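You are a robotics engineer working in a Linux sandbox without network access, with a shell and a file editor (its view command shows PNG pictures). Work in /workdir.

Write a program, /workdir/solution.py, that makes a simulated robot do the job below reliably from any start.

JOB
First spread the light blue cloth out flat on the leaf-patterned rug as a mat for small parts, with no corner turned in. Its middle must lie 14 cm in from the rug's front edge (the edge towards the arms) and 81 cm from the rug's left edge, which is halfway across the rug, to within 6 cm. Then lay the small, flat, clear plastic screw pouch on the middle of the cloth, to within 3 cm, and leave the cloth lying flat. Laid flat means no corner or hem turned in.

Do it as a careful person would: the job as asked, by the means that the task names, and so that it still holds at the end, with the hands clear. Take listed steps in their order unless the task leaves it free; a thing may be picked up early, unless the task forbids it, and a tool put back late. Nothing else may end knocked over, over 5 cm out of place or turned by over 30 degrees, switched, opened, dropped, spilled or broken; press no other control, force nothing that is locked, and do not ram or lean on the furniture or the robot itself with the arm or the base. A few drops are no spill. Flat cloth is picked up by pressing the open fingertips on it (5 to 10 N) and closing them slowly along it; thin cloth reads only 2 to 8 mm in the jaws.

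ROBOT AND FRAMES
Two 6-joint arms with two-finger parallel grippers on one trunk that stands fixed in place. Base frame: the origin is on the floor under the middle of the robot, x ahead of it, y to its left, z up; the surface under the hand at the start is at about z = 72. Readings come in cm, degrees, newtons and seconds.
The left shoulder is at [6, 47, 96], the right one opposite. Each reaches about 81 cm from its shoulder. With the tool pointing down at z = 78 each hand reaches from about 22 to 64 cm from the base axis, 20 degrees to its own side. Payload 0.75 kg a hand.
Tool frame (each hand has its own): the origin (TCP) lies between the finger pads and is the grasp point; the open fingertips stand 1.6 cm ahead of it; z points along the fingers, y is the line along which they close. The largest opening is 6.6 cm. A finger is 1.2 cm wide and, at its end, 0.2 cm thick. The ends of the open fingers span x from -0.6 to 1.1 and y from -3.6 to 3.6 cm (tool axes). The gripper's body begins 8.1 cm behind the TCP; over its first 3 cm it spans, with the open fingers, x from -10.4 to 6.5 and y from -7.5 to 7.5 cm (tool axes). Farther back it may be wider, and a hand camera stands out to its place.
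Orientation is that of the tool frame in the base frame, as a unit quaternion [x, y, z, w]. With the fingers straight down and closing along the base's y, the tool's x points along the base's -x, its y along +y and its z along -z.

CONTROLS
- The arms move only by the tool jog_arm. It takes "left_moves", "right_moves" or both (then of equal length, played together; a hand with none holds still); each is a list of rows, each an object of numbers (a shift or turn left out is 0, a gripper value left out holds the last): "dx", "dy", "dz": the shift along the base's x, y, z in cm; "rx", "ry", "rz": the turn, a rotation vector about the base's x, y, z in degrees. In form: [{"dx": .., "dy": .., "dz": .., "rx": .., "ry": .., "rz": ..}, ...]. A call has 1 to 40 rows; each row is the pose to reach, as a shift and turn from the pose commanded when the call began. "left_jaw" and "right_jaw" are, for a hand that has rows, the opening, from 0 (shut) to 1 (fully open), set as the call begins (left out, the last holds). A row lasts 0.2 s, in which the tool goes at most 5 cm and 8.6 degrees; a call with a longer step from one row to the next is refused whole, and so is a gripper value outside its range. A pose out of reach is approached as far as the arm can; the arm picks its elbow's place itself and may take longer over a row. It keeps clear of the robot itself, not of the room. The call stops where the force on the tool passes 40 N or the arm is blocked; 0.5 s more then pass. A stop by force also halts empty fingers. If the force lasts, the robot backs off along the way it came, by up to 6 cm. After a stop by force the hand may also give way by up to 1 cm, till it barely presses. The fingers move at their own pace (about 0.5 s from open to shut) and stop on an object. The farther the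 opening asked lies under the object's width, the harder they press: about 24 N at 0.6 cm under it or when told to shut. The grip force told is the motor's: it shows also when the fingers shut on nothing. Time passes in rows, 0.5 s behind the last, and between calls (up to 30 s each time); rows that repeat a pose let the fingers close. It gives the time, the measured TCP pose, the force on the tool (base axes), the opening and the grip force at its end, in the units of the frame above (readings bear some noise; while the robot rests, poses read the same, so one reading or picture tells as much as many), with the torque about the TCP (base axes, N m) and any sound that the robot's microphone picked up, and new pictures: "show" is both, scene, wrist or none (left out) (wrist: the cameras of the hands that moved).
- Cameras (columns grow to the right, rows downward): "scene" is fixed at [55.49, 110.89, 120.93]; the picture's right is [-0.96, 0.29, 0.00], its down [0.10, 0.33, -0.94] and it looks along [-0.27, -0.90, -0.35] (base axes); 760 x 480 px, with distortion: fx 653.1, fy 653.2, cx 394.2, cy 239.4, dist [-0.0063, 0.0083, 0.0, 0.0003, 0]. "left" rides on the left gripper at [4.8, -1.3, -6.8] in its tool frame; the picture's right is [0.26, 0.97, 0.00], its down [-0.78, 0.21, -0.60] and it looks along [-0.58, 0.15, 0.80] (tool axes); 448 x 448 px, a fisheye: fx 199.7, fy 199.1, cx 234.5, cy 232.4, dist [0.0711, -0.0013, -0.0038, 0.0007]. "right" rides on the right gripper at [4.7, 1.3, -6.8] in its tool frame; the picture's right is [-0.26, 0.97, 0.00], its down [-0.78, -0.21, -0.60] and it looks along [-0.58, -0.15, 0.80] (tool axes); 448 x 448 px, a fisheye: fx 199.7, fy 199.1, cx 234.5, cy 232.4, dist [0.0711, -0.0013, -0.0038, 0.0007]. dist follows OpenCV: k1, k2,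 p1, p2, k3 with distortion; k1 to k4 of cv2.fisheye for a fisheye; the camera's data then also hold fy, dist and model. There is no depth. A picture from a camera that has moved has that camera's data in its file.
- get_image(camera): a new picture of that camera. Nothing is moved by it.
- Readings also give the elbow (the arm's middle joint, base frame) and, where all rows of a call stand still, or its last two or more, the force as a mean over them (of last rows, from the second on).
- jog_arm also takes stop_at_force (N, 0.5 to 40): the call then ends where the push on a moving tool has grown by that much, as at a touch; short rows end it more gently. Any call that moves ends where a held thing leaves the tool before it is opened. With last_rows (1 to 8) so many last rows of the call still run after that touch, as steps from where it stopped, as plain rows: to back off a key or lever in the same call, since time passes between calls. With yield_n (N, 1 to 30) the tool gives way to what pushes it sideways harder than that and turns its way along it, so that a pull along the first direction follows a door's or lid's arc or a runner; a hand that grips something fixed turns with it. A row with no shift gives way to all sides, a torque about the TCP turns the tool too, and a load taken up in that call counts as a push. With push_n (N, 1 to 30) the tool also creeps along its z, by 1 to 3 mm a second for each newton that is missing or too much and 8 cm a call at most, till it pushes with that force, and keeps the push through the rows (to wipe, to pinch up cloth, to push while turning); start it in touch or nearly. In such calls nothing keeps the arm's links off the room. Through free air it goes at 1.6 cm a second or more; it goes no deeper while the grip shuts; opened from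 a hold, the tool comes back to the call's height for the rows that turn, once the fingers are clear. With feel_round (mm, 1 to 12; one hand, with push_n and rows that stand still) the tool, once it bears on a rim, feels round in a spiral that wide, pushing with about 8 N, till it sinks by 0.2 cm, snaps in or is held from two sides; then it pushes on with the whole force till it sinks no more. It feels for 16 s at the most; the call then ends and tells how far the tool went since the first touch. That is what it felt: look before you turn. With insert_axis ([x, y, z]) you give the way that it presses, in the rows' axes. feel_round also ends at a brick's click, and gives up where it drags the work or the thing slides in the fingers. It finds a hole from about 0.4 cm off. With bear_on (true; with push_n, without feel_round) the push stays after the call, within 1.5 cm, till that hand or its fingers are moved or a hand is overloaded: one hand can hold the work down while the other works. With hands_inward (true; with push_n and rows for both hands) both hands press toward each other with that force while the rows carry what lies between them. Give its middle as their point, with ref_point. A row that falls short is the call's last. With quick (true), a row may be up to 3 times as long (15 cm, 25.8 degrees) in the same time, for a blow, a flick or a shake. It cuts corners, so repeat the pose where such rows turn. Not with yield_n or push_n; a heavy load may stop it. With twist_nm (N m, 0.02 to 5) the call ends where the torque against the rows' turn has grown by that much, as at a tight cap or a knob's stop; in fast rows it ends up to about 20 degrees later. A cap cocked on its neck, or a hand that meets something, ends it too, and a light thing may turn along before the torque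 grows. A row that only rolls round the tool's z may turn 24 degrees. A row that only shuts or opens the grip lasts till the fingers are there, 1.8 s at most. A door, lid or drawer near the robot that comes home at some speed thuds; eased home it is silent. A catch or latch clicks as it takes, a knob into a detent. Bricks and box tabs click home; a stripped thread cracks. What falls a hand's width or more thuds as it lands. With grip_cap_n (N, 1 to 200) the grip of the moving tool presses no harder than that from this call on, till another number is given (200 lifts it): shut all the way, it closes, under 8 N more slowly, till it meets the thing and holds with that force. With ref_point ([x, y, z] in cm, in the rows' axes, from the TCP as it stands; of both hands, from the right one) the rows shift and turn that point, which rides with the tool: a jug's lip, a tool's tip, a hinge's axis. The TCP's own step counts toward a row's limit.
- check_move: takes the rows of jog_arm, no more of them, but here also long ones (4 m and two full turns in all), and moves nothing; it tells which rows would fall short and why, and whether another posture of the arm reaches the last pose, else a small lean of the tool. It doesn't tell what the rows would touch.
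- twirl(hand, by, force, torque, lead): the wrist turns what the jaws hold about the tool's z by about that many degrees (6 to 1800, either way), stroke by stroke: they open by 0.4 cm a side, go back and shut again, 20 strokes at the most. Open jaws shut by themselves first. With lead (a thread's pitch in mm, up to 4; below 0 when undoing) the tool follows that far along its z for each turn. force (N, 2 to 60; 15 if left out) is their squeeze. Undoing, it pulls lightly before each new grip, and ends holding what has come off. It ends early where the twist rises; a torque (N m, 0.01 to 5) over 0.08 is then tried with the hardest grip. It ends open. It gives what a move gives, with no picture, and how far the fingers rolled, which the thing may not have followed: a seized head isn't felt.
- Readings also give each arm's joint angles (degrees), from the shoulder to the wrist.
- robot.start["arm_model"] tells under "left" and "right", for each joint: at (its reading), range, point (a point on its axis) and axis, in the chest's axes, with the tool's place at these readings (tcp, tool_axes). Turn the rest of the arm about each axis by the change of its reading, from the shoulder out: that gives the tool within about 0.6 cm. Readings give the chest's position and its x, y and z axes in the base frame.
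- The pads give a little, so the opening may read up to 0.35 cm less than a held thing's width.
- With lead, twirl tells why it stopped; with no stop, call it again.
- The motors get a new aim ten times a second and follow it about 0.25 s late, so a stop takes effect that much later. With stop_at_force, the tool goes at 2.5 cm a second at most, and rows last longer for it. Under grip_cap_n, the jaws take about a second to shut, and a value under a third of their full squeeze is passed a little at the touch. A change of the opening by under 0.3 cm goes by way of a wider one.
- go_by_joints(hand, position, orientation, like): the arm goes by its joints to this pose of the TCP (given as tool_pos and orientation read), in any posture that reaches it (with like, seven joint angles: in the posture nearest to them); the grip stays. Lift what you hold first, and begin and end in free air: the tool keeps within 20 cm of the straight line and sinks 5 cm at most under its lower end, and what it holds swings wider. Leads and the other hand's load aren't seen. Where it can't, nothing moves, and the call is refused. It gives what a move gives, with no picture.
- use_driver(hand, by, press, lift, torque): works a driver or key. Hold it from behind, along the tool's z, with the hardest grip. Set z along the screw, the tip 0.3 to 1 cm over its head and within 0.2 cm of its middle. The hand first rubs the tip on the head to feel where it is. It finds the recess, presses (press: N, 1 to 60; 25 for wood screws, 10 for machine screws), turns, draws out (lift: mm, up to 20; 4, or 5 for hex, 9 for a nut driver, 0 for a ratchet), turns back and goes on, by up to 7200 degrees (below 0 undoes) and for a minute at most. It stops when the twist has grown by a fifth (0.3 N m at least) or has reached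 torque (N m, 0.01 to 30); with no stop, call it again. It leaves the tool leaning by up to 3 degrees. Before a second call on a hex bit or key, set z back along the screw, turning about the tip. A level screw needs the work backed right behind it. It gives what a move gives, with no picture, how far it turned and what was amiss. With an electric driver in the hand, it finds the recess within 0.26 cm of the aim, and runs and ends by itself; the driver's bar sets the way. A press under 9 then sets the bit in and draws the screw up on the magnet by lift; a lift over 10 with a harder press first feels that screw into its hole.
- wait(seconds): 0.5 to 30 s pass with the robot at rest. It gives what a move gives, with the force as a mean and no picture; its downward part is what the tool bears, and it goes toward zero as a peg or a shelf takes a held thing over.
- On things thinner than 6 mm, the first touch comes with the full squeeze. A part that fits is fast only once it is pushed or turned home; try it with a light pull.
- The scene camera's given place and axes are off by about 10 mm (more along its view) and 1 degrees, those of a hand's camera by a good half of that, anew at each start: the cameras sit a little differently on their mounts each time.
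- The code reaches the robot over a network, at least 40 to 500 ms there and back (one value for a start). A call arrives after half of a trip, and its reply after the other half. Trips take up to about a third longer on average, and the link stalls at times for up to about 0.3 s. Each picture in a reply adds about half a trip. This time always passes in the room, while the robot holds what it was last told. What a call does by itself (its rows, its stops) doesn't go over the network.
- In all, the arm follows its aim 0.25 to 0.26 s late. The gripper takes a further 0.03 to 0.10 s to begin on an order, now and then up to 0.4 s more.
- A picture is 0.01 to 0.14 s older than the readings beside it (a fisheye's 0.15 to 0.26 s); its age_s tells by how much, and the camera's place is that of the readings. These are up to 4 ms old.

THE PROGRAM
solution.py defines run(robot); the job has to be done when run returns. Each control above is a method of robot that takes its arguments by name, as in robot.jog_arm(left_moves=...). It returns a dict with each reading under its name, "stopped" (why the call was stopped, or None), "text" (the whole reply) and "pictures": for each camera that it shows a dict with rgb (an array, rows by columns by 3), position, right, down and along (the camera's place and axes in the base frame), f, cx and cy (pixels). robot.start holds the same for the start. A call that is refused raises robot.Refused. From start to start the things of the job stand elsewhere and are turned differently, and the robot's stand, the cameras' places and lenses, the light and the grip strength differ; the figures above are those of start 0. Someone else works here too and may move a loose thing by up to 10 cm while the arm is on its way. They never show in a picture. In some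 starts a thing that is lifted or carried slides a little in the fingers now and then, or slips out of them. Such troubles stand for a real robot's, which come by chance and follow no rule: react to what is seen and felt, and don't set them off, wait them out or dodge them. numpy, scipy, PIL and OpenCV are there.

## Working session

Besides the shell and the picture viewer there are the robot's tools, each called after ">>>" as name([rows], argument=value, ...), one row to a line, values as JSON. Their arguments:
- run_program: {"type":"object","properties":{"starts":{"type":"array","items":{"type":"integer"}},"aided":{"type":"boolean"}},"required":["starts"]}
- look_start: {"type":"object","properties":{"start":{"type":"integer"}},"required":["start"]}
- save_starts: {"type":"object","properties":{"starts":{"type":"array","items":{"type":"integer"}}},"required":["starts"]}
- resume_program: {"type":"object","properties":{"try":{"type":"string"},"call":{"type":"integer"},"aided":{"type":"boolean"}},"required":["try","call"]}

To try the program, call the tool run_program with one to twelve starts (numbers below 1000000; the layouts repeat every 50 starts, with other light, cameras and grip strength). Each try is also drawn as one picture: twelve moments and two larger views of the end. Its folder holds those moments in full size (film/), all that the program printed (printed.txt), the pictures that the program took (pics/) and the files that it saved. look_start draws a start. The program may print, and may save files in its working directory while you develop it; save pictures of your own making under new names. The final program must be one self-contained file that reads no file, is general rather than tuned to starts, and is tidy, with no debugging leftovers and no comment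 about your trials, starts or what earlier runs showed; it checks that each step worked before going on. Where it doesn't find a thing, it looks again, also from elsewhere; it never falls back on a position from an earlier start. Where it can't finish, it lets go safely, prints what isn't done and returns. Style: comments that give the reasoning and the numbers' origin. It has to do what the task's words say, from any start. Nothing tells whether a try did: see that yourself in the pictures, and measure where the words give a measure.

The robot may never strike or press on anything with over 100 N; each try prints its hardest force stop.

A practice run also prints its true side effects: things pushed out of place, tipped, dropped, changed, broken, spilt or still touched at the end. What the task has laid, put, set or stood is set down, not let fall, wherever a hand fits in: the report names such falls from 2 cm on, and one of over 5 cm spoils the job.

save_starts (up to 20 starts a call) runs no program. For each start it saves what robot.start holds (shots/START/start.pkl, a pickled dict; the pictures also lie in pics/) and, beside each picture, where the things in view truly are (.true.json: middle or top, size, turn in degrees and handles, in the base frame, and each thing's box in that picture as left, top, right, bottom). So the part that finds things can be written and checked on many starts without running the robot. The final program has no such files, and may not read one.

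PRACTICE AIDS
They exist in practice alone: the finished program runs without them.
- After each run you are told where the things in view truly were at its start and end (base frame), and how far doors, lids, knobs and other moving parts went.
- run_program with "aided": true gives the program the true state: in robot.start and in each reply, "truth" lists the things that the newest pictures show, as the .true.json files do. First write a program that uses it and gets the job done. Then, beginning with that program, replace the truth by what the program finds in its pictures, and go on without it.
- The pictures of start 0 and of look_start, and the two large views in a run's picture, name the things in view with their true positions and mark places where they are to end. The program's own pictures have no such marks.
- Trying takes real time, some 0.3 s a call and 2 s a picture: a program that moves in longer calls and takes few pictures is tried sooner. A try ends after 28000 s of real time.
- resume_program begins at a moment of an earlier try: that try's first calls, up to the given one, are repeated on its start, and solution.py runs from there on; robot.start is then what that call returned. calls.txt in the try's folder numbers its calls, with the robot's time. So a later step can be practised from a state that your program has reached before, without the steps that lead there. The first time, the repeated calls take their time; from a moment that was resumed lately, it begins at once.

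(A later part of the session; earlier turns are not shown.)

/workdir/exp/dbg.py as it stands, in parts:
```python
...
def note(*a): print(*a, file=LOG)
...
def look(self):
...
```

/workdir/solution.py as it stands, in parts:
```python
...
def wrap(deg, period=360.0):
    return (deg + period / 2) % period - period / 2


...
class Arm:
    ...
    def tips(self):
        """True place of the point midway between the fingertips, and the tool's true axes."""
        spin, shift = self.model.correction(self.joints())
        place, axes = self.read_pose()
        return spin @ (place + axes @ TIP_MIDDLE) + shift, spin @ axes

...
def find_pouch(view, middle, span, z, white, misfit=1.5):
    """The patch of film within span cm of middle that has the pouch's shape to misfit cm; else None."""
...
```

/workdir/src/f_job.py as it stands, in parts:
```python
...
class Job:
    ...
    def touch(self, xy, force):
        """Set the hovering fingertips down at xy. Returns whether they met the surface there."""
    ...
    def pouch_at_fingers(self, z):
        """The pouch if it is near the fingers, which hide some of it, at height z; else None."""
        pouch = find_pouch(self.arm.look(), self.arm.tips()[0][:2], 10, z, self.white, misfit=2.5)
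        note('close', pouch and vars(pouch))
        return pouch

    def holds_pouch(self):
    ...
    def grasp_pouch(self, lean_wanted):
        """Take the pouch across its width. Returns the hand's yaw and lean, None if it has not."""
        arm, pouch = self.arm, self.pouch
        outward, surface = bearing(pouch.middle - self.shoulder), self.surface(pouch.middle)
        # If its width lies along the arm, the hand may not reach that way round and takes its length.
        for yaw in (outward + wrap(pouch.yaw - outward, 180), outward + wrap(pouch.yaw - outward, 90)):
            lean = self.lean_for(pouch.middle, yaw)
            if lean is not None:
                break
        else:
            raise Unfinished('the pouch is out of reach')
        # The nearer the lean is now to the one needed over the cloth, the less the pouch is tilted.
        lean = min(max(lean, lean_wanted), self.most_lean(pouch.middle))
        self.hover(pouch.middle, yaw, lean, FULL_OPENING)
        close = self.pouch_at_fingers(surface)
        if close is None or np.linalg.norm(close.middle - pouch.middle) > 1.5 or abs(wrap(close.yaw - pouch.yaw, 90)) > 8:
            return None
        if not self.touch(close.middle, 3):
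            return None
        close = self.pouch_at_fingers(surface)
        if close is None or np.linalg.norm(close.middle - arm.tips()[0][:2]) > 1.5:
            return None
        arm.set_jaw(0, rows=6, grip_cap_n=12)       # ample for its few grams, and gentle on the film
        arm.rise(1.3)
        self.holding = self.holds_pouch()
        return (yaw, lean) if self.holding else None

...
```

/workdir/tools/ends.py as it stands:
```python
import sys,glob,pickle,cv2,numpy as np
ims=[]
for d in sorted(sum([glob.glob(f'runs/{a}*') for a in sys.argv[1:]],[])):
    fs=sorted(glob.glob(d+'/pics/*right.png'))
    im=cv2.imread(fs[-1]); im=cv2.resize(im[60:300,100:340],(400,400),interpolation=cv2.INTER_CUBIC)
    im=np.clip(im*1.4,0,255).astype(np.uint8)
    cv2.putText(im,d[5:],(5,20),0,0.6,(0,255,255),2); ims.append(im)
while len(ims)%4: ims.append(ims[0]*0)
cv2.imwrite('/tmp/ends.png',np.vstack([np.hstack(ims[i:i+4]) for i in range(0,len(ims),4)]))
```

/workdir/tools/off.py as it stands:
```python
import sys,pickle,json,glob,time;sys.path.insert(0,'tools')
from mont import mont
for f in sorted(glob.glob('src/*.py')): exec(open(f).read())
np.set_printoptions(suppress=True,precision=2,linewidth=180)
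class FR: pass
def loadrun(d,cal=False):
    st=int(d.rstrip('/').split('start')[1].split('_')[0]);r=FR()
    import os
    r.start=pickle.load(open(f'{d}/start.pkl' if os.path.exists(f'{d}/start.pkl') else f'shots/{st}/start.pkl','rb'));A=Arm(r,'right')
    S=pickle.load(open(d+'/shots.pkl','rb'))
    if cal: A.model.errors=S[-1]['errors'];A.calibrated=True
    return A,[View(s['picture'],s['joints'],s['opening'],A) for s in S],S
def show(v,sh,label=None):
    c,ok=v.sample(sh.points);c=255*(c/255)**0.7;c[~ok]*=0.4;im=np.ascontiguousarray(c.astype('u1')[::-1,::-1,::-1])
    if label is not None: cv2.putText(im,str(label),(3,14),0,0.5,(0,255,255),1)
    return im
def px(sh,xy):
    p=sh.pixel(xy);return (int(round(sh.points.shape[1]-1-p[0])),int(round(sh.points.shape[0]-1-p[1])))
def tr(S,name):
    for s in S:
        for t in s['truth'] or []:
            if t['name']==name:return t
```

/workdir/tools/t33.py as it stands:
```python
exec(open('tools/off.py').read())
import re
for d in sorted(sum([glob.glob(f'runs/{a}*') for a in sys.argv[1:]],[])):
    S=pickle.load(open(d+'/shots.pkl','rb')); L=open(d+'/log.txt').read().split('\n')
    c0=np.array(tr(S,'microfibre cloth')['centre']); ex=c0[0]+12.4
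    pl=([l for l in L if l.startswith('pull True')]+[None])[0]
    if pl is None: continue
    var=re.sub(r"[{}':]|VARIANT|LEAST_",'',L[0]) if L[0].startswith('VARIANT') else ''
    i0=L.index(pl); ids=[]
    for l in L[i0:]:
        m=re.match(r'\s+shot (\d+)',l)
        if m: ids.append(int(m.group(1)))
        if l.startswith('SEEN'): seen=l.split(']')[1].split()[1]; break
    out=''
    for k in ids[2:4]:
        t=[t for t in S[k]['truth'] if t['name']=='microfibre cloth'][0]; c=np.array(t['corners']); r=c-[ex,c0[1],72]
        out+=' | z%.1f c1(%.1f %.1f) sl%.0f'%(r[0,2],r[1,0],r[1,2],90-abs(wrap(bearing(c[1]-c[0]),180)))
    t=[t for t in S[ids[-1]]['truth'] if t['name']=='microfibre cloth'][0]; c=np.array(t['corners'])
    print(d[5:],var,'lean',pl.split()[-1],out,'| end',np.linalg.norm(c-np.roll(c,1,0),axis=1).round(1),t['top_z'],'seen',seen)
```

```bash
cd /workdir && python3 - <<'E'
p='src/f_job.py'; s=open(p).read()
def rep(a,b):
    global s
    assert s.count(a)==1,(s.count(a),a)
    s=s.replace(a,b)
rep('''        pouch = find_pouch(self.arm.look(), self.arm.tips()[0][:2], 10, z, self.white, misfit=2.5)
        note('close', pouch and vars(pouch))
        return pouch
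''','''        return find_pouch(self.arm.look(), self.arm.tips()[0][:2], 10, z, self.white, misfit=2.5)
''')
rep('''        if close is None or np.linalg.norm(close.middle - pouch.middle) > 1.5 or abs(wrap(close.yaw - pouch.yaw, 90)) > 8:
            return None
        if not self.touch(close.middle, 3):
            return None
''','''        # Two pictures of it agree to well within 1.5 cm and 8 degrees, unless someone has moved it.
        if close is None or np.linalg.norm(close.middle - pouch.middle) > 1.5:
            return None
        if abs(wrap(close.yaw - pouch.yaw, 90)) > 8 or not self.touch(close.middle, 3):
            return None
''')
open(p,'w').write(s)
E
cat >> exp/dbg.py <<'E'
_paf = Job.pouch_at_fingers
def paf(self, z):
    p = _paf(self, z); note('close', p and vars(p)); return p
Job.pouch_at_fingers = paf
OFFSET = None; _carry = Job.carry_pouch
def carry(self, target, held, wanted):
    global OFFSET
    if OFFSET is not None: target, OFFSET = target + OFFSET, None
    return _carry(self, target, held, wanted)
Job.carry_pouch = carry
E
echo "VARIANTS={22:dict(OFFSET=[-3,-2]),23:dict(OFFSET=[-5,-4]),25:dict(OFFSET=[-7,-4]),27:dict(OFFSET=[-9,-6]),13:dict(OFFSET=[-3.5,-3]),32:dict(OFFSET=[-6,-5]),28:dict(OFFSET=[-12,-8]),39:dict(OFFSET=[-4,-1])}" > exp/v.py; cat src/*.py exp/dbg.py exp/v.py > solution.py
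```

```text
(no output)
```

>>> run_program(starts=[22,23,25,27,13,32,28,39], aided=true)

```text
start 22: the program ran to its end; ended at 247 s after 166 calls; force stops 0; side effects: none; picture: runs/031_start22/film.png
truly, at the start (base frame, cm): microfibre cloth middle [37.2, -28.2, 72.1]; rug front top [61.0, -27.0, 72.4], turned -90.0 degrees; screw bag middle [36.9, -43.9, 72.2], turned -127.0 degrees; blue brush middle [27.0, 31.3, 72.3], turned -82.0 degrees; alcohol pad middle [39.0, 30.0, 73.4], turned -90.0 degrees; plastic spudger middle [31.0, 31.0, 72.2], turned -94.0 degrees; dropper cap middle [69.3, 8.8, 78.9], turned 0.0 degrees; oil bottle middle [69.3, 8.8, 75.5], turned 0.0 degrees
truly, at the end (base frame, cm): microfibre cloth middle [62.8, -40.8, 72.5]; rug front top [61.0, -27.0, 72.4], turned -90.0 degrees; screw bag middle [62.1, -40.5, 72.8], turned -173.0 degrees; alcohol pad middle [39.0, 30.0, 73.4], turned -90.0 degrees; plastic spudger middle [31.0, 31.0, 72.2], turned -94.0 degrees; blue brush middle [27.0, 31.3, 72.3], turned -82.0 degrees; computer mouse middle [65.4, -70.9, 74.1], turned -94.0 degrees; star pillow middle [56.3, 54.5, 75.5]
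truly, parts that move: laptop lid turns from 0 (shut) to 130 (open) degrees: -0 at the start, -0 to -0 on the way, -0 at the end; near controller right stick turns from -22 (shut) to 22 (open) degrees: -0 at the start, -0 to -0 on the way, -0 at the end; near controller left stick turns from -22 (shut) to 22 (open) degrees: -0 at the start, -0 to -0 on the way, -0 at the end; board power button slides from 0 (shut) to 1 (open) mm: -0 at the start, -0 to -0 on the way, -0 at the end; fan rotor turns from 0 (shut) to 360 (open) degrees: -0 at the start, -0 to -0 on the way, -0 at the end
Done: the cloth lies flat on the rug, with the pouch on its middle.

start 23: the program ran to its end; ended at 285 s after 172 calls; force stops 0; side effects: none; picture: runs/031_start23/film.png
truly, at the start (base frame, cm): microfibre cloth middle [32.2, -28.2, 72.1]; rug front top [56.0, -27.0, 72.4], turned -90.0 degrees; screw bag middle [25.5, -54.8, 72.2], turned -114.0 degrees; alcohol pad middle [34.0, 30.0, 73.4], turned -90.0 degrees; dropper cap middle [64.3, 8.8, 78.9], turned 0.0 degrees; blue brush middle [22.0, 31.3, 72.3], turned -82.0 degrees; plastic spudger middle [26.0, 31.0, 72.2], turned -94.0 degrees
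truly, at the end (base frame, cm): microfibre cloth middle [57.7, -40.1, 72.5]; rug front top [56.0, -27.0, 72.4], turned -90.0 degrees; screw bag middle [57.3, -40.2, 72.8], turned -172.0 degrees; alcohol pad middle [34.0, 30.0, 73.4], turned -90.0 degrees; plastic spudger middle [26.0, 31.0, 72.2], turned -94.0 degrees; blue brush middle [22.0, 31.3, 72.3], turned -82.0 degrees; computer mouse middle [60.4, -70.9, 74.1], turned -94.0 degrees; star pillow middle [51.3, 54.5, 75.5]
truly, parts that move: laptop lid turns from 0 (shut) to 130 (open) degrees: -0 at the start, -0 to -0 on the way, -0 at the end; front fan screw turns from 0 (shut) to 1800 (open) degrees: -0 at the start, -0 to -0 on the way, -0 at the end; board power button slides from 0 (shut) to 1 (open) mm: -0 at the start, -0 to -0 on the way, -0 at the end; right fan screw turns from 0 (shut) to 1800 (open) degrees: -0 at the start, -0 to -0 on the way, -0 at the end; fan rotor turns from 0 (shut) to 360 (open) degrees: -0 at the start, -0 to -0 on the way, -0 at the end; near controller right stick turns from -22 (shut) to 22 (open) degrees: -0 at the start, -0 to -0 on the way, -0 at the end; near controller left stick turns from -22 (shut) to 22 (open) degrees: -0 at the start, -0 to -0 on the way, -0 at the end
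Done: the cloth lies flat on the rug, with the pouch on its middle.

start 25: the program ran to its end; ended at 298 s after 167 calls; force stops 0; side effects: none; picture: runs/031_start25/film.png
truly, at the start (base frame, cm): microfibre cloth middle [37.2, -23.2, 72.1]; rug front top [61.0, -22.0, 72.4], turned -90.0 degrees; screw bag middle [40.1, -44.2, 72.2], turned -6.0 degrees; dropper cap middle [69.3, 13.8, 78.9], turned 0.0 degrees; oil bottle middle [69.3, 13.8, 75.5], turned 0.0 degrees; alcohol pad middle [39.0, 35.0, 73.4], turned -90.0 degrees; plastic spudger middle [31.0, 36.0, 72.2], turned -94.0 degrees; blue brush middle [27.0, 36.3, 72.3], turned -82.0 degrees; dropper cap middle [76.8, 24.6, 79.1], turned -20.0 degrees; berry flavour bottle middle [76.8, 24.6, 75.6], turned -20.0 degrees; long black lead middle [73.1, 28.6, 72.6]
truly, at the end (base frame, cm): microfibre cloth middle [62.7, -35.6, 72.5]; rug front top [61.0, -22.0, 72.4], turned -90.0 degrees; screw bag middle [62.6, -35.7, 72.8], turned 11.0 degrees; alcohol pad middle [39.0, 35.0, 73.4], turned -90.0 degrees; plastic spudger middle [31.0, 36.0, 72.2], turned -94.0 degrees; blue brush middle [27.0, 36.3, 72.3], turned -82.0 degrees; computer mouse middle [65.4, -65.9, 74.1], turned -94.0 degrees; star pillow middle [56.3, 59.5, 75.5]
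truly, parts that move: laptop lid turns from 0 (shut) to 130 (open) degrees: -0 at the start, -0 to -0 on the way, -0 at the end; board power button slides from 0 (shut) to 1 (open) mm: -0 at the start, -0 to -0 on the way, -0 at the end; front fan screw turns from 0 (shut) to 1800 (open) degrees: -0 at the start, -0 to -0 on the way, -0 at the end; near controller left stick turns from -22 (shut) to 22 (open) degrees: -0 at the start, -0 to -0 on the way, -0 at the end; near controller right stick turns from -22 (shut) to 22 (open) degrees: -0 at the start, -0 to -0 on the way, -0 at the end; right fan screw turns from 0 (shut) to 1800 (open) degrees: -0 at the start, -0 to -0 on the way, -0 at the end; fan rotor turns from 0 (shut) to 360 (open) degrees: -0 at the start, -0 to -0 on the way, -0 at the end
Done: the cloth lies flat on the rug, with the pouch on its middle.

start 27: the program ran to its end; ended at 243 s after 159 calls; force stops 0; side effects: none; picture: runs/031_start27/film.png
truly, at the start (base frame, cm): microfibre cloth middle [37.2, -23.2, 72.1]; screw bag middle [33.8, -48.0, 72.2], turned 84.0 degrees; computer mouse middle [65.4, -65.9, 74.1], turned -94.0 degrees
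truly, at the end (base frame, cm): microfibre cloth middle [62.9, -34.3, 72.5]; screw bag middle [63.1, -34.1, 72.8], turned 10.0 degrees; alcohol pad middle [39.0, 35.0, 73.4], turned -90.0 degrees; plastic spudger middle [31.0, 36.0, 72.2], turned -94.0 degrees; blue brush middle [27.0, 36.3, 72.3], turned -82.0 degrees; computer mouse middle [65.4, -65.9, 74.1], turned -94.0 degrees; star pillow middle [56.3, 59.5, 75.5]
truly, parts that move: laptop lid turns from 0 (shut) to 130 (open) degrees: -0 at the start, -0 to -0 on the way, -0 at the end; board power button slides from 0 (shut) to 1 (open) mm: -0 at the start, -0 to -0 on the way, -0 at the end; front fan screw turns from 0 (shut) to 1800 (open) degrees: -0 at the start, -0 to -0 on the way, -0 at the end; right fan screw turns from 0 (shut) to 1800 (open) degrees: -0 at the start, -0 to -0 on the way, -0 at the end; near controller right stick turns from -22 (shut) to 22 (open) degrees: -0 at the start, -0 to -0 on the way, -0 at the end; near controller left stick turns from -22 (shut) to 22 (open) degrees: -0 at the start, -0 to -0 on the way, -0 at the end; fan rotor turns from 0 (shut) to 360 (open) degrees: -0 at the start, -0 to -0 on the way, -0 at the end
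Done: the cloth lies flat on the rug, with the pouch on its middle.

start 13: the program ran to its end; ended at 332 s after 169 calls; force stops 0; side effects: none; picture: runs/031_start13/film.png
truly, at the start (base frame, cm): microfibre cloth middle [42.2, -18.2, 72.1]; rug front top [66.0, -17.0, 72.4], turned -90.0 degrees; screw bag middle [51.0, -58.4, 72.2], turned -171.0 degrees; alcohol pad middle [44.0, 40.0, 73.4], turned -90.0 degrees; blue brush middle [32.0, 41.3, 72.3], turned -82.0 degrees; plastic spudger middle [36.0, 41.0, 72.2], turned -94.0 degrees
truly, at the end (base frame, cm): microfibre cloth middle [67.4, -30.5, 72.5]; rug front top [66.0, -17.0, 72.4], turned -90.0 degrees; screw bag middle [67.1, -30.3, 72.8], turned -163.0 degrees; blue brush middle [32.0, 41.3, 72.3], turned -82.0 degrees; plastic spudger middle [36.0, 41.0, 72.2], turned -94.0 degrees; alcohol pad middle [44.0, 40.0, 73.4], turned -90.0 degrees; computer mouse middle [70.4, -60.9, 74.1], turned -94.0 degrees
truly, parts that move: laptop lid turns from 0 (shut) to 130 (open) degrees: -0 at the start, -0 to -0 on the way, -0 at the end; near controller right stick turns from -22 (shut) to 22 (open) degrees: -0 at the start, -0 to -0 on the way, -0 at the end; near controller left stick turns from -22 (shut) to 22 (open) degrees: -0 at the start, -0 to -0 on the way, -0 at the end; fan rotor turns from 0 (shut) to 360 (open) degrees: -0 at the start, -0 to -0 on the way, -0 at the end
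Done: the cloth lies flat on the rug, with the pouch on its middle.

start 32: the program ran to its end; ended at 300 s after 170 calls; force stops 0; side effects: none; picture: runs/031_start32/film.png
truly, at the start (base frame, cm): microfibre cloth middle [42.2, -18.2, 72.1]; rug front top [66.0, -17.0, 72.4], turned -90.0 degrees; screw bag middle [40.5, -49.2, 72.2], turned 73.0 degrees
truly, at the end (base frame, cm): microfibre cloth middle [67.9, -30.1, 72.5]; rug front top [66.0, -17.0, 72.4], turned -90.0 degrees; screw bag middle [67.8, -30.1, 72.8], turned 16.0 degrees; blue brush middle [32.0, 41.3, 72.3], turned -82.0 degrees; plastic spudger middle [36.0, 41.0, 72.2], turned -94.0 degrees; alcohol pad middle [44.0, 40.0, 73.4], turned -90.0 degrees; computer mouse middle [70.4, -60.9, 74.1], turned -94.0 degrees; solid state drive middle [42.0, -90.0, 72.7], turned -92.0 degrees
truly, parts that move: laptop lid turns from 0 (shut) to 130 (open) degrees: -0 at the start, -0 to -0 on the way, -0 at the end; board power button slides from 0 (shut) to 1 (open) mm: -0 at the start, -0 to -0 on the way, -0 at the end; fan rotor turns from 0 (shut) to 360 (open) degrees: -0 at the start, -0 to -0 on the way, -0 at the end; near controller right stick turns from -22 (shut) to 22 (open) degrees: -0 at the start, -0 to -0 on the way, -0 at the end; near controller left stick turns from -22 (shut) to 22 (open) degrees: -0 at the start, -0 to -0 on the way, -0 at the end
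Done: the cloth lies flat on the rug, with the pouch on its middle.

start 28: the program ran to its end; ended at 291 s after 160 calls; force stops 0; side effects: none; picture: runs/031_start28/film.png
truly, at the start (base frame, cm): microfibre cloth middle [37.2, -18.2, 72.1]; rug front top [61.0, -17.0, 72.4], turned -90.0 degrees; screw bag middle [46.6, -42.9, 72.2], turned -57.0 degrees; alcohol pad middle [39.0, 40.0, 73.4], turned -90.0 degrees; dropper cap middle [69.3, 18.8, 78.9], turned 0.0 degrees; blue brush middle [27.0, 41.3, 72.3], turned -82.0 degrees; plastic spudger middle [31.0, 41.0, 72.2], turned -94.0 degrees; oil bottle middle [69.3, 18.8, 75.5], turned 0.0 degrees
truly, at the end (base frame, cm): microfibre cloth middle [62.9, -28.9, 72.5]; rug front top [61.0, -17.0, 72.4], turned -90.0 degrees; screw bag middle [62.8, -28.0, 72.8], turned 18.0 degrees; alcohol pad middle [39.0, 40.0, 73.4], turned -90.0 degrees; plastic spudger middle [31.0, 41.0, 72.2], turned -94.0 degrees; blue brush middle [27.0, 41.3, 72.3], turned -82.0 degrees; computer mouse middle [65.4, -60.9, 74.1], turned -94.0 degrees
truly, parts that move: laptop lid turns from 0 (shut) to 130 (open) degrees: -0 at the start, -0 to -0 on the way, -0 at the end; near controller right stick turns from -22 (shut) to 22 (open) degrees: -0 at the start, -0 to -0 on the way, -0 at the end; near controller left stick turns from -22 (shut) to 22 (open) degrees: -0 at the start, -0 to -0 on the way, -0 at the end
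Done: the cloth lies flat on the rug, with the pouch on its middle.

start 39: the program ran to its end; ended at 300 s after 181 calls; force stops 0; side effects: none; picture: runs/031_start39/film.png
truly, at the start (base frame, cm): microfibre cloth middle [42.2, -23.2, 72.1]; rug front top [66.0, -22.0, 72.4], turned -90.0 degrees; screw bag middle [48.0, -59.8, 72.2], turned -174.0 degrees; alcohol pad middle [44.0, 35.0, 73.4], turned -90.0 degrees
truly, at the end (base frame, cm): microfibre cloth middle [68.7, -34.7, 72.5]; rug front top [66.0, -22.0, 72.4], turned -90.0 degrees; screw bag middle [68.1, -35.0, 72.8], turned -167.0 degrees; blue brush middle [32.0, 36.3, 72.3], turned -82.0 degrees; plastic spudger middle [36.0, 36.0, 72.2], turned -94.0 degrees; alcohol pad middle [44.0, 35.0, 73.4], turned -90.0 degrees; computer mouse middle [70.4, -65.9, 74.1], turned -94.0 degrees
truly, parts that move: near controller right stick turns from -22 (shut) to 22 (open) degrees: -0 at the start, -0 to -0 on the way, -0 at the end; laptop lid turns from 0 (shut) to 130 (open) degrees: -0 at the start, -0 to -0 on the way, -0 at the end; near controller left stick turns from -22 (shut) to 22 (open) degrees: -0 at the start, -0 to -0 on the way, -0 at the end; fan rotor turns from 0 (shut) to 360 (open) degrees: -0 at the start, -0 to -0 on the way, -0 at the end
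Done: the cloth lies flat on the rug, with the pouch on its middle.
```

```bash
cd /workdir && python3 tools/sum.py 031; python3 tools/ends.py 031
```

```text
031_start13 t332 F30 cal 2 23 0.12 | cloth [-1.3 -0.2] top 72.9 min 14.4 | bag 0.4 z72.8 | (0.4) Q (0.3) D (0.3) p (0.3) S (0.6) o G4.75 x o G4.72 o (0.4) o | Done
031_start22 t247 F24 cal 2 23 0.12 | cloth [-0.9 -0.5] top 72.8 min 14.4 | bag 0.8 z72.8 | (0.4) Q (0.3) D (0.2) p (0.2) o G4.73 o G4.73 o (0.3) o | Done
031_start23 t284 F19 cal 2 26 0.13 | cloth [-1.   0.2] top 72.9 min 14.4 | bag 0.4 z72.8 | (0.5) Q SHORT (0.5) Q SHORT (0.5) D (0.4) p (0.2) o G4.73 o G4.75 o (0.5) o | Done
031_start25 t298 F24 cal 2 23 0.11 | cloth [-1.  -0.3] top 72.9 min 14.5 | bag 0.1 z72.8 | (0.4) Q (0.5) D (0.3) p (0.2) o G4.75 SLIP o G4.74 o (0.3) o | Done
031_start27 t243 F22 cal 2 17 0.14 | cloth [-0.8  1. ] top 72.9 min 14.6 | bag 0.3 z72.8 | (0.5) Q (0.4) D (0.3) p (0.3) o G4.75 o G4.71 o (0.3) o | Done
031_start28 t291 F25 cal 2 25 0.13 | cloth [-0.8  1.4] top 73.1 min 14.4 | bag 0.9 z72.8 | (0.5) Q (0.3) D (0.2) p (0.1) o G4.73 o G4.75 o (0.1) o | Done
031_start32 t300 F28 cal 2 16 0.13 | cloth [-0.8  0.2] top 72.9 min 14.5 | bag 0.1 z72.8 | (0.5) Q (0.4) D (0.3) p (0.3) S (0.2) o G4.73 x o G4.73 o (0.4) o | Done
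031_start39 t300 F26 cal 2 18 0.11 | cloth [0.  0.6] top 72.8 min 14.3 | bag 0.7 z72.8 | (0.5) Q (0.5) D (0.4) p (0.3) S (0.4) o G4.73 x o G4.75 o (0.5) o | Done
```

View /tmp/ends.png

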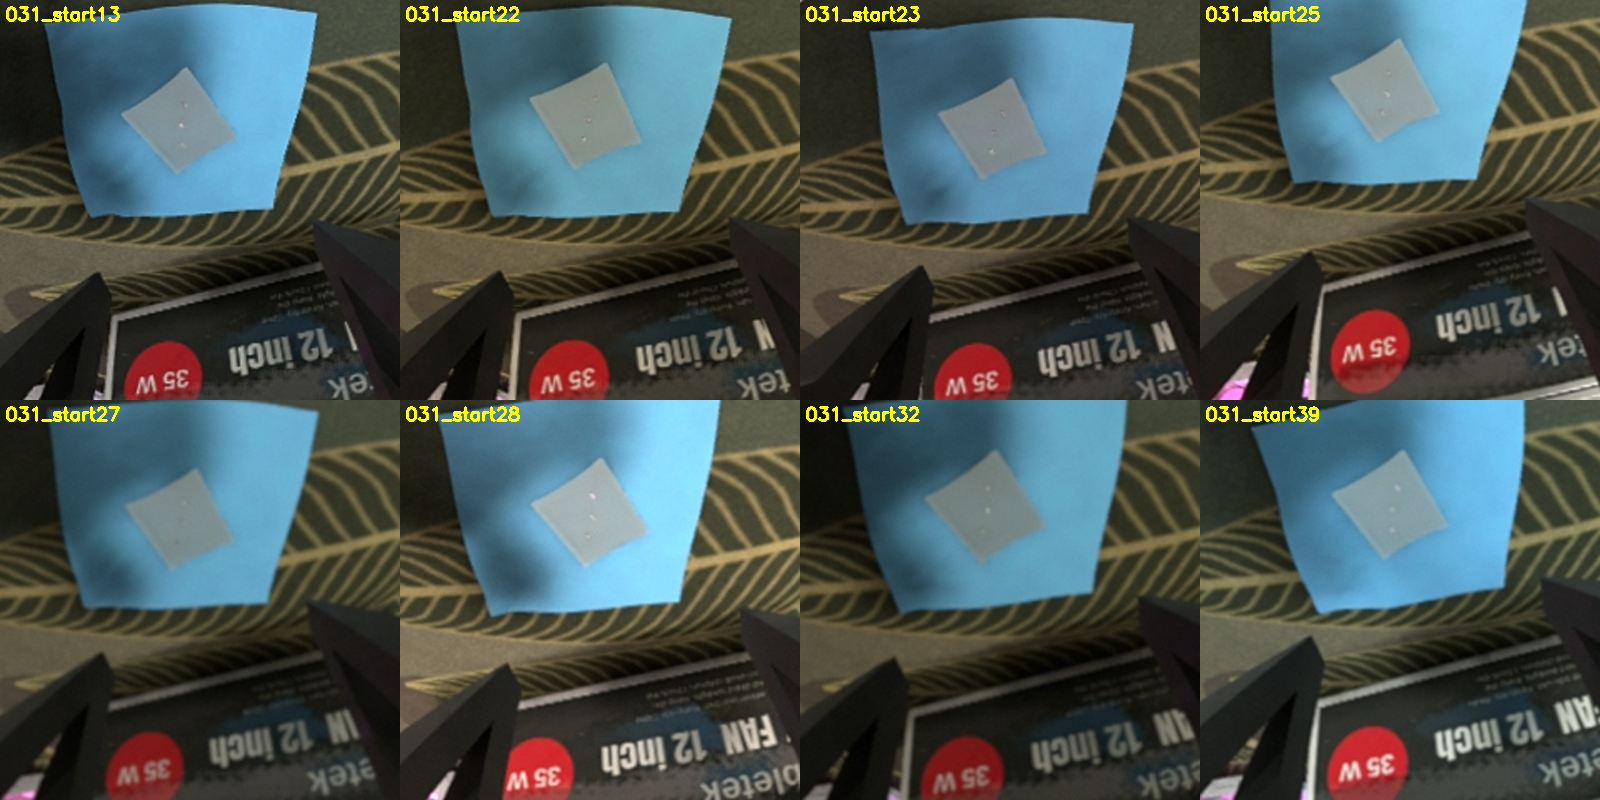

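```bash
cd /workdir && grep -n "^square\|out of reach" runs/031_start23/log.txt | cut -c1-200; python3 tools/t33.py 031; for s in 1 13 32; do for d in runs/02[12]_start$s runs/031_start$s; do [ -f $d/log.txt ] && { echo $d; grep "^SEEN\|^goal\|^pull" $d/log.txt | cut -c1-130 | head -7; }; done; done 2>/dev/null | tail -40
```

```text
27:square [ 24.73 -21.67] 6.271079162066561 139.60623749667414
37:    t=66 n=19 tips=[ 21.57 -21.82  72.3 ] low=72.17 lean=14 roll=0.3 yaw=-0 lag=[-0.01  0.    0.  ] F=[-2.2 -3.3  9.5] w=0.0 j=15/37  out of reach
43:square [ 21.57 -21.7 ] 3.1150821021526576 147.2566600841578
54:    t=91 n=10 tips=[ 21.39 -21.77  72.3 ] low=72.16 lean=15 roll=-0.3 yaw=-0 lag=[ 0.   -0.01  0.  ] F=[ 0.4 -1.3  9.6] w=0.0 j=15/39  out of reach
031_start13  OFFSET [-3.5, -3] lean 0.0]  | z3.9 c1(-9.7 0.1) sl30 | z4.1 c1(-6.0 0.1) sl44 | end [14.5 14.5 14.7 14.8] 73.3 seen 0.3
031_start22  OFFSET [-3, -2] lean 0.0]  | z3.7 c1(-9.7 0.1) sl31 | z3.9 c1(-6.2 0.1) sl45 | end [14.4 14.8 14.8 14.4] 73.1 seen 0.2
031_start23  OFFSET [-5, -4] lean 0.0]  | z3.0 c1(-7.4 0.1) sl28 | z3.1 c1(-4.3 0.1) sl45 | end [14.5 14.7 14.7 14.2] 73.1 seen 0.4
031_start25  OFFSET [-7, -4] lean 0.0]  | z4.0 c1(-10.0 0.1) sl30 | z4.2 c1(-6.3 0.1) sl44 | end [14.4 14.7 14.7 14.3] 73.2 seen 0.3
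031_start27  OFFSET [-9, -6] lean 0.0]  | z3.7 c1(-9.8 0.1) sl31 | z3.8 c1(-5.9 0.1) sl44 | end [14.2 14.7 14.8 14. ] 73.9 seen 0.3
031_start28  OFFSET [-12, -8] lean 0.0]  | z3.9 c1(-9.6 0.1) sl29 | z4.0 c1(-6.2 0.1) sl44 | end [14.5 14.7 14.7 14.3] 73.3 seen 0.2
031_start32  OFFSET [-6, -5] lean 0.0]  | z4.1 c1(-9.5 0.1) sl29 | z4.1 c1(-6.1 0.1) sl44 | end [14.4 14.5 14.6 14.7] 73.4 seen 0.3
031_start39  OFFSET [-4, -1] lean 0.0]  | z3.6 c1(-10.1 0.1) sl29 | z3.6 c1(-6.6 0.1) sl45 | end [14.4 14.5 14.6 14.7] 73.0 seen 0.4
runs/022_start1
goal [ 69.11 -31.28]
SEEN [ 42.75 -19.78] 222 0.2 [0.74 0.82 0.93 0.22]
SEEN [ 38.1  -18.26] 223 0.2 [0.71 0.86 1.02 0.3 ]
pull True [ 46.53 -23.94] 12.7 28 [ 68.41 -23.64] [-33.98 -20.44] [-23.98 -10.44] [38.0, 38.0, 38.0, 27.384477506127595, 17.186282
SEEN [ 60.98 -21.5 ] 224 0.3 [0.72 0.69 1.03 0.32]
SEEN [ 61.62 -21.53] 225 0.2 [0.7  0.69 0.99 0.35]
pull False [ 58.92 -31.44] 2.3 17 [ 71.27 -39.89] [-105.23  -54.12] [14.42 14.42] [38.0, 27.579300284006777, 21.774558353538765, 1
runs/021_start13
goal [ 68.63 -28.75]
SEEN [ 41.77 -17.61] 221 0.4 [0.75 0.87 0.97 0.23]
SEEN [ 36.83 -16.34] 222 0.4 [0.7  0.88 1.03 0.3 ]
pull True [ 45.51 -21.54] 14.2 27 [ 66.77 -19.43] [-30.9  -15.03] [-20.9   -5.03] [0.0, 0.0, 0.0, 9.5, 19.0, 28.5, 38.0, 38.0, 38.
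SEEN [ 59.4  -18.07] 220 0.3 [0.66 0.75 0.93 0.24]
SEEN [ 60.27 -18.16] 222 0.3 [0.69 0.73 0.97 0.29]
pull False [ 58.45 -28.19] 1.2 18 [ 72.47 -35.66] [-100.28  -45.97] [16.64 16.64] [9.5, 14.25, 19.0, 23.75, 33.25, 38.0]
runs/031_start13
goal [ 68.57 -28.65]
SEEN [ 41.72 -17.63] 221 0.4 [0.7  0.82 0.99 0.24]
SEEN [ 36.94 -16.31] 222 0.3 [0.72 0.84 0.98 0.28]
pull True [ 45.68 -21.49] 14.2 27 [ 66.68 -19.61] [-30.62 -16.2 ] [-20.62  -6.2 ] [38.0, 37.54499857416166, 36.73487259375529, 25.
SEEN [ 59.66 -17.07] 219 0.3 [0.74 0.67 0.95 0.32]
SEEN [ 60.39 -17.2 ] 222 0.3 [0.77 0.69 0.94 0.32]
pull False [ 70.21 -20.38] 1.6 19 [ 69.77 -37.18] [-17.9  -75.41] [16.74 16.74] [31.875232748534575, 37.65965045699712, 38.0, 38.0
runs/021_start32
goal [ 68.28 -28.67]
SEEN [ 41.39 -17.84] 219 0.4 [0.76 0.85 0.99 0.27]
SEEN [ 36.81 -16.28] 219 0.5 [0.73 0.92 1.   0.24]
pull True [ 45.42 -21.45] 13.9 27 [ 66.97 -19.14] [-30.99 -13.78] [-20.99  -3.78] [0.0, 0.0, 0.0, 9.5, 19.0, 23.75, 38.0, 38.0, 38
SEEN [ 59.57 -17.87] 221 0.4 [0.82 1.02 0.95 0.32]
SEEN [ 60.07 -17.93] 224 0.3 [0.74 0.84 1.06 0.36]
pull False [ 57.74 -27.85] 1.6 18 [ 71.36 -36.03] [-103.21  -48.9 ] [16.84 16.84] [9.5, 9.5, 14.25, 19.0, 28.5, 38.0]
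runs/031_start32
goal [ 68.23 -28.72]
SEEN [ 41.34 -17.88] 219 0.5 [0.77 0.91 1.04 0.29]
SEEN [ 36.66 -16.42] 219 0.4 [0.78 0.86 1.01 0.31]
pull True [ 45.25 -21.67] 13.2 28 [ 67.1  -20.42] [-31.44 -17.95] [-21.44  -7.95] [38.0, 37.3812024817373, 36.676176363469054, 26.
SEEN [ 60.18 -17.91] 222 0.3 [0.81 0.63 1.02 0.44]
SEEN [ 60.66 -18.  ] 224 0.3 [0.67 0.54 1.09 0.48]
pull False [ 70.55 -21.42] 2.0 18 [ 70.19 -37.3 ] [-19.08 -73.39] [16.8 16.8] [36.741611094298484, 37.89504528885057, 38.0, 38.0, 
```

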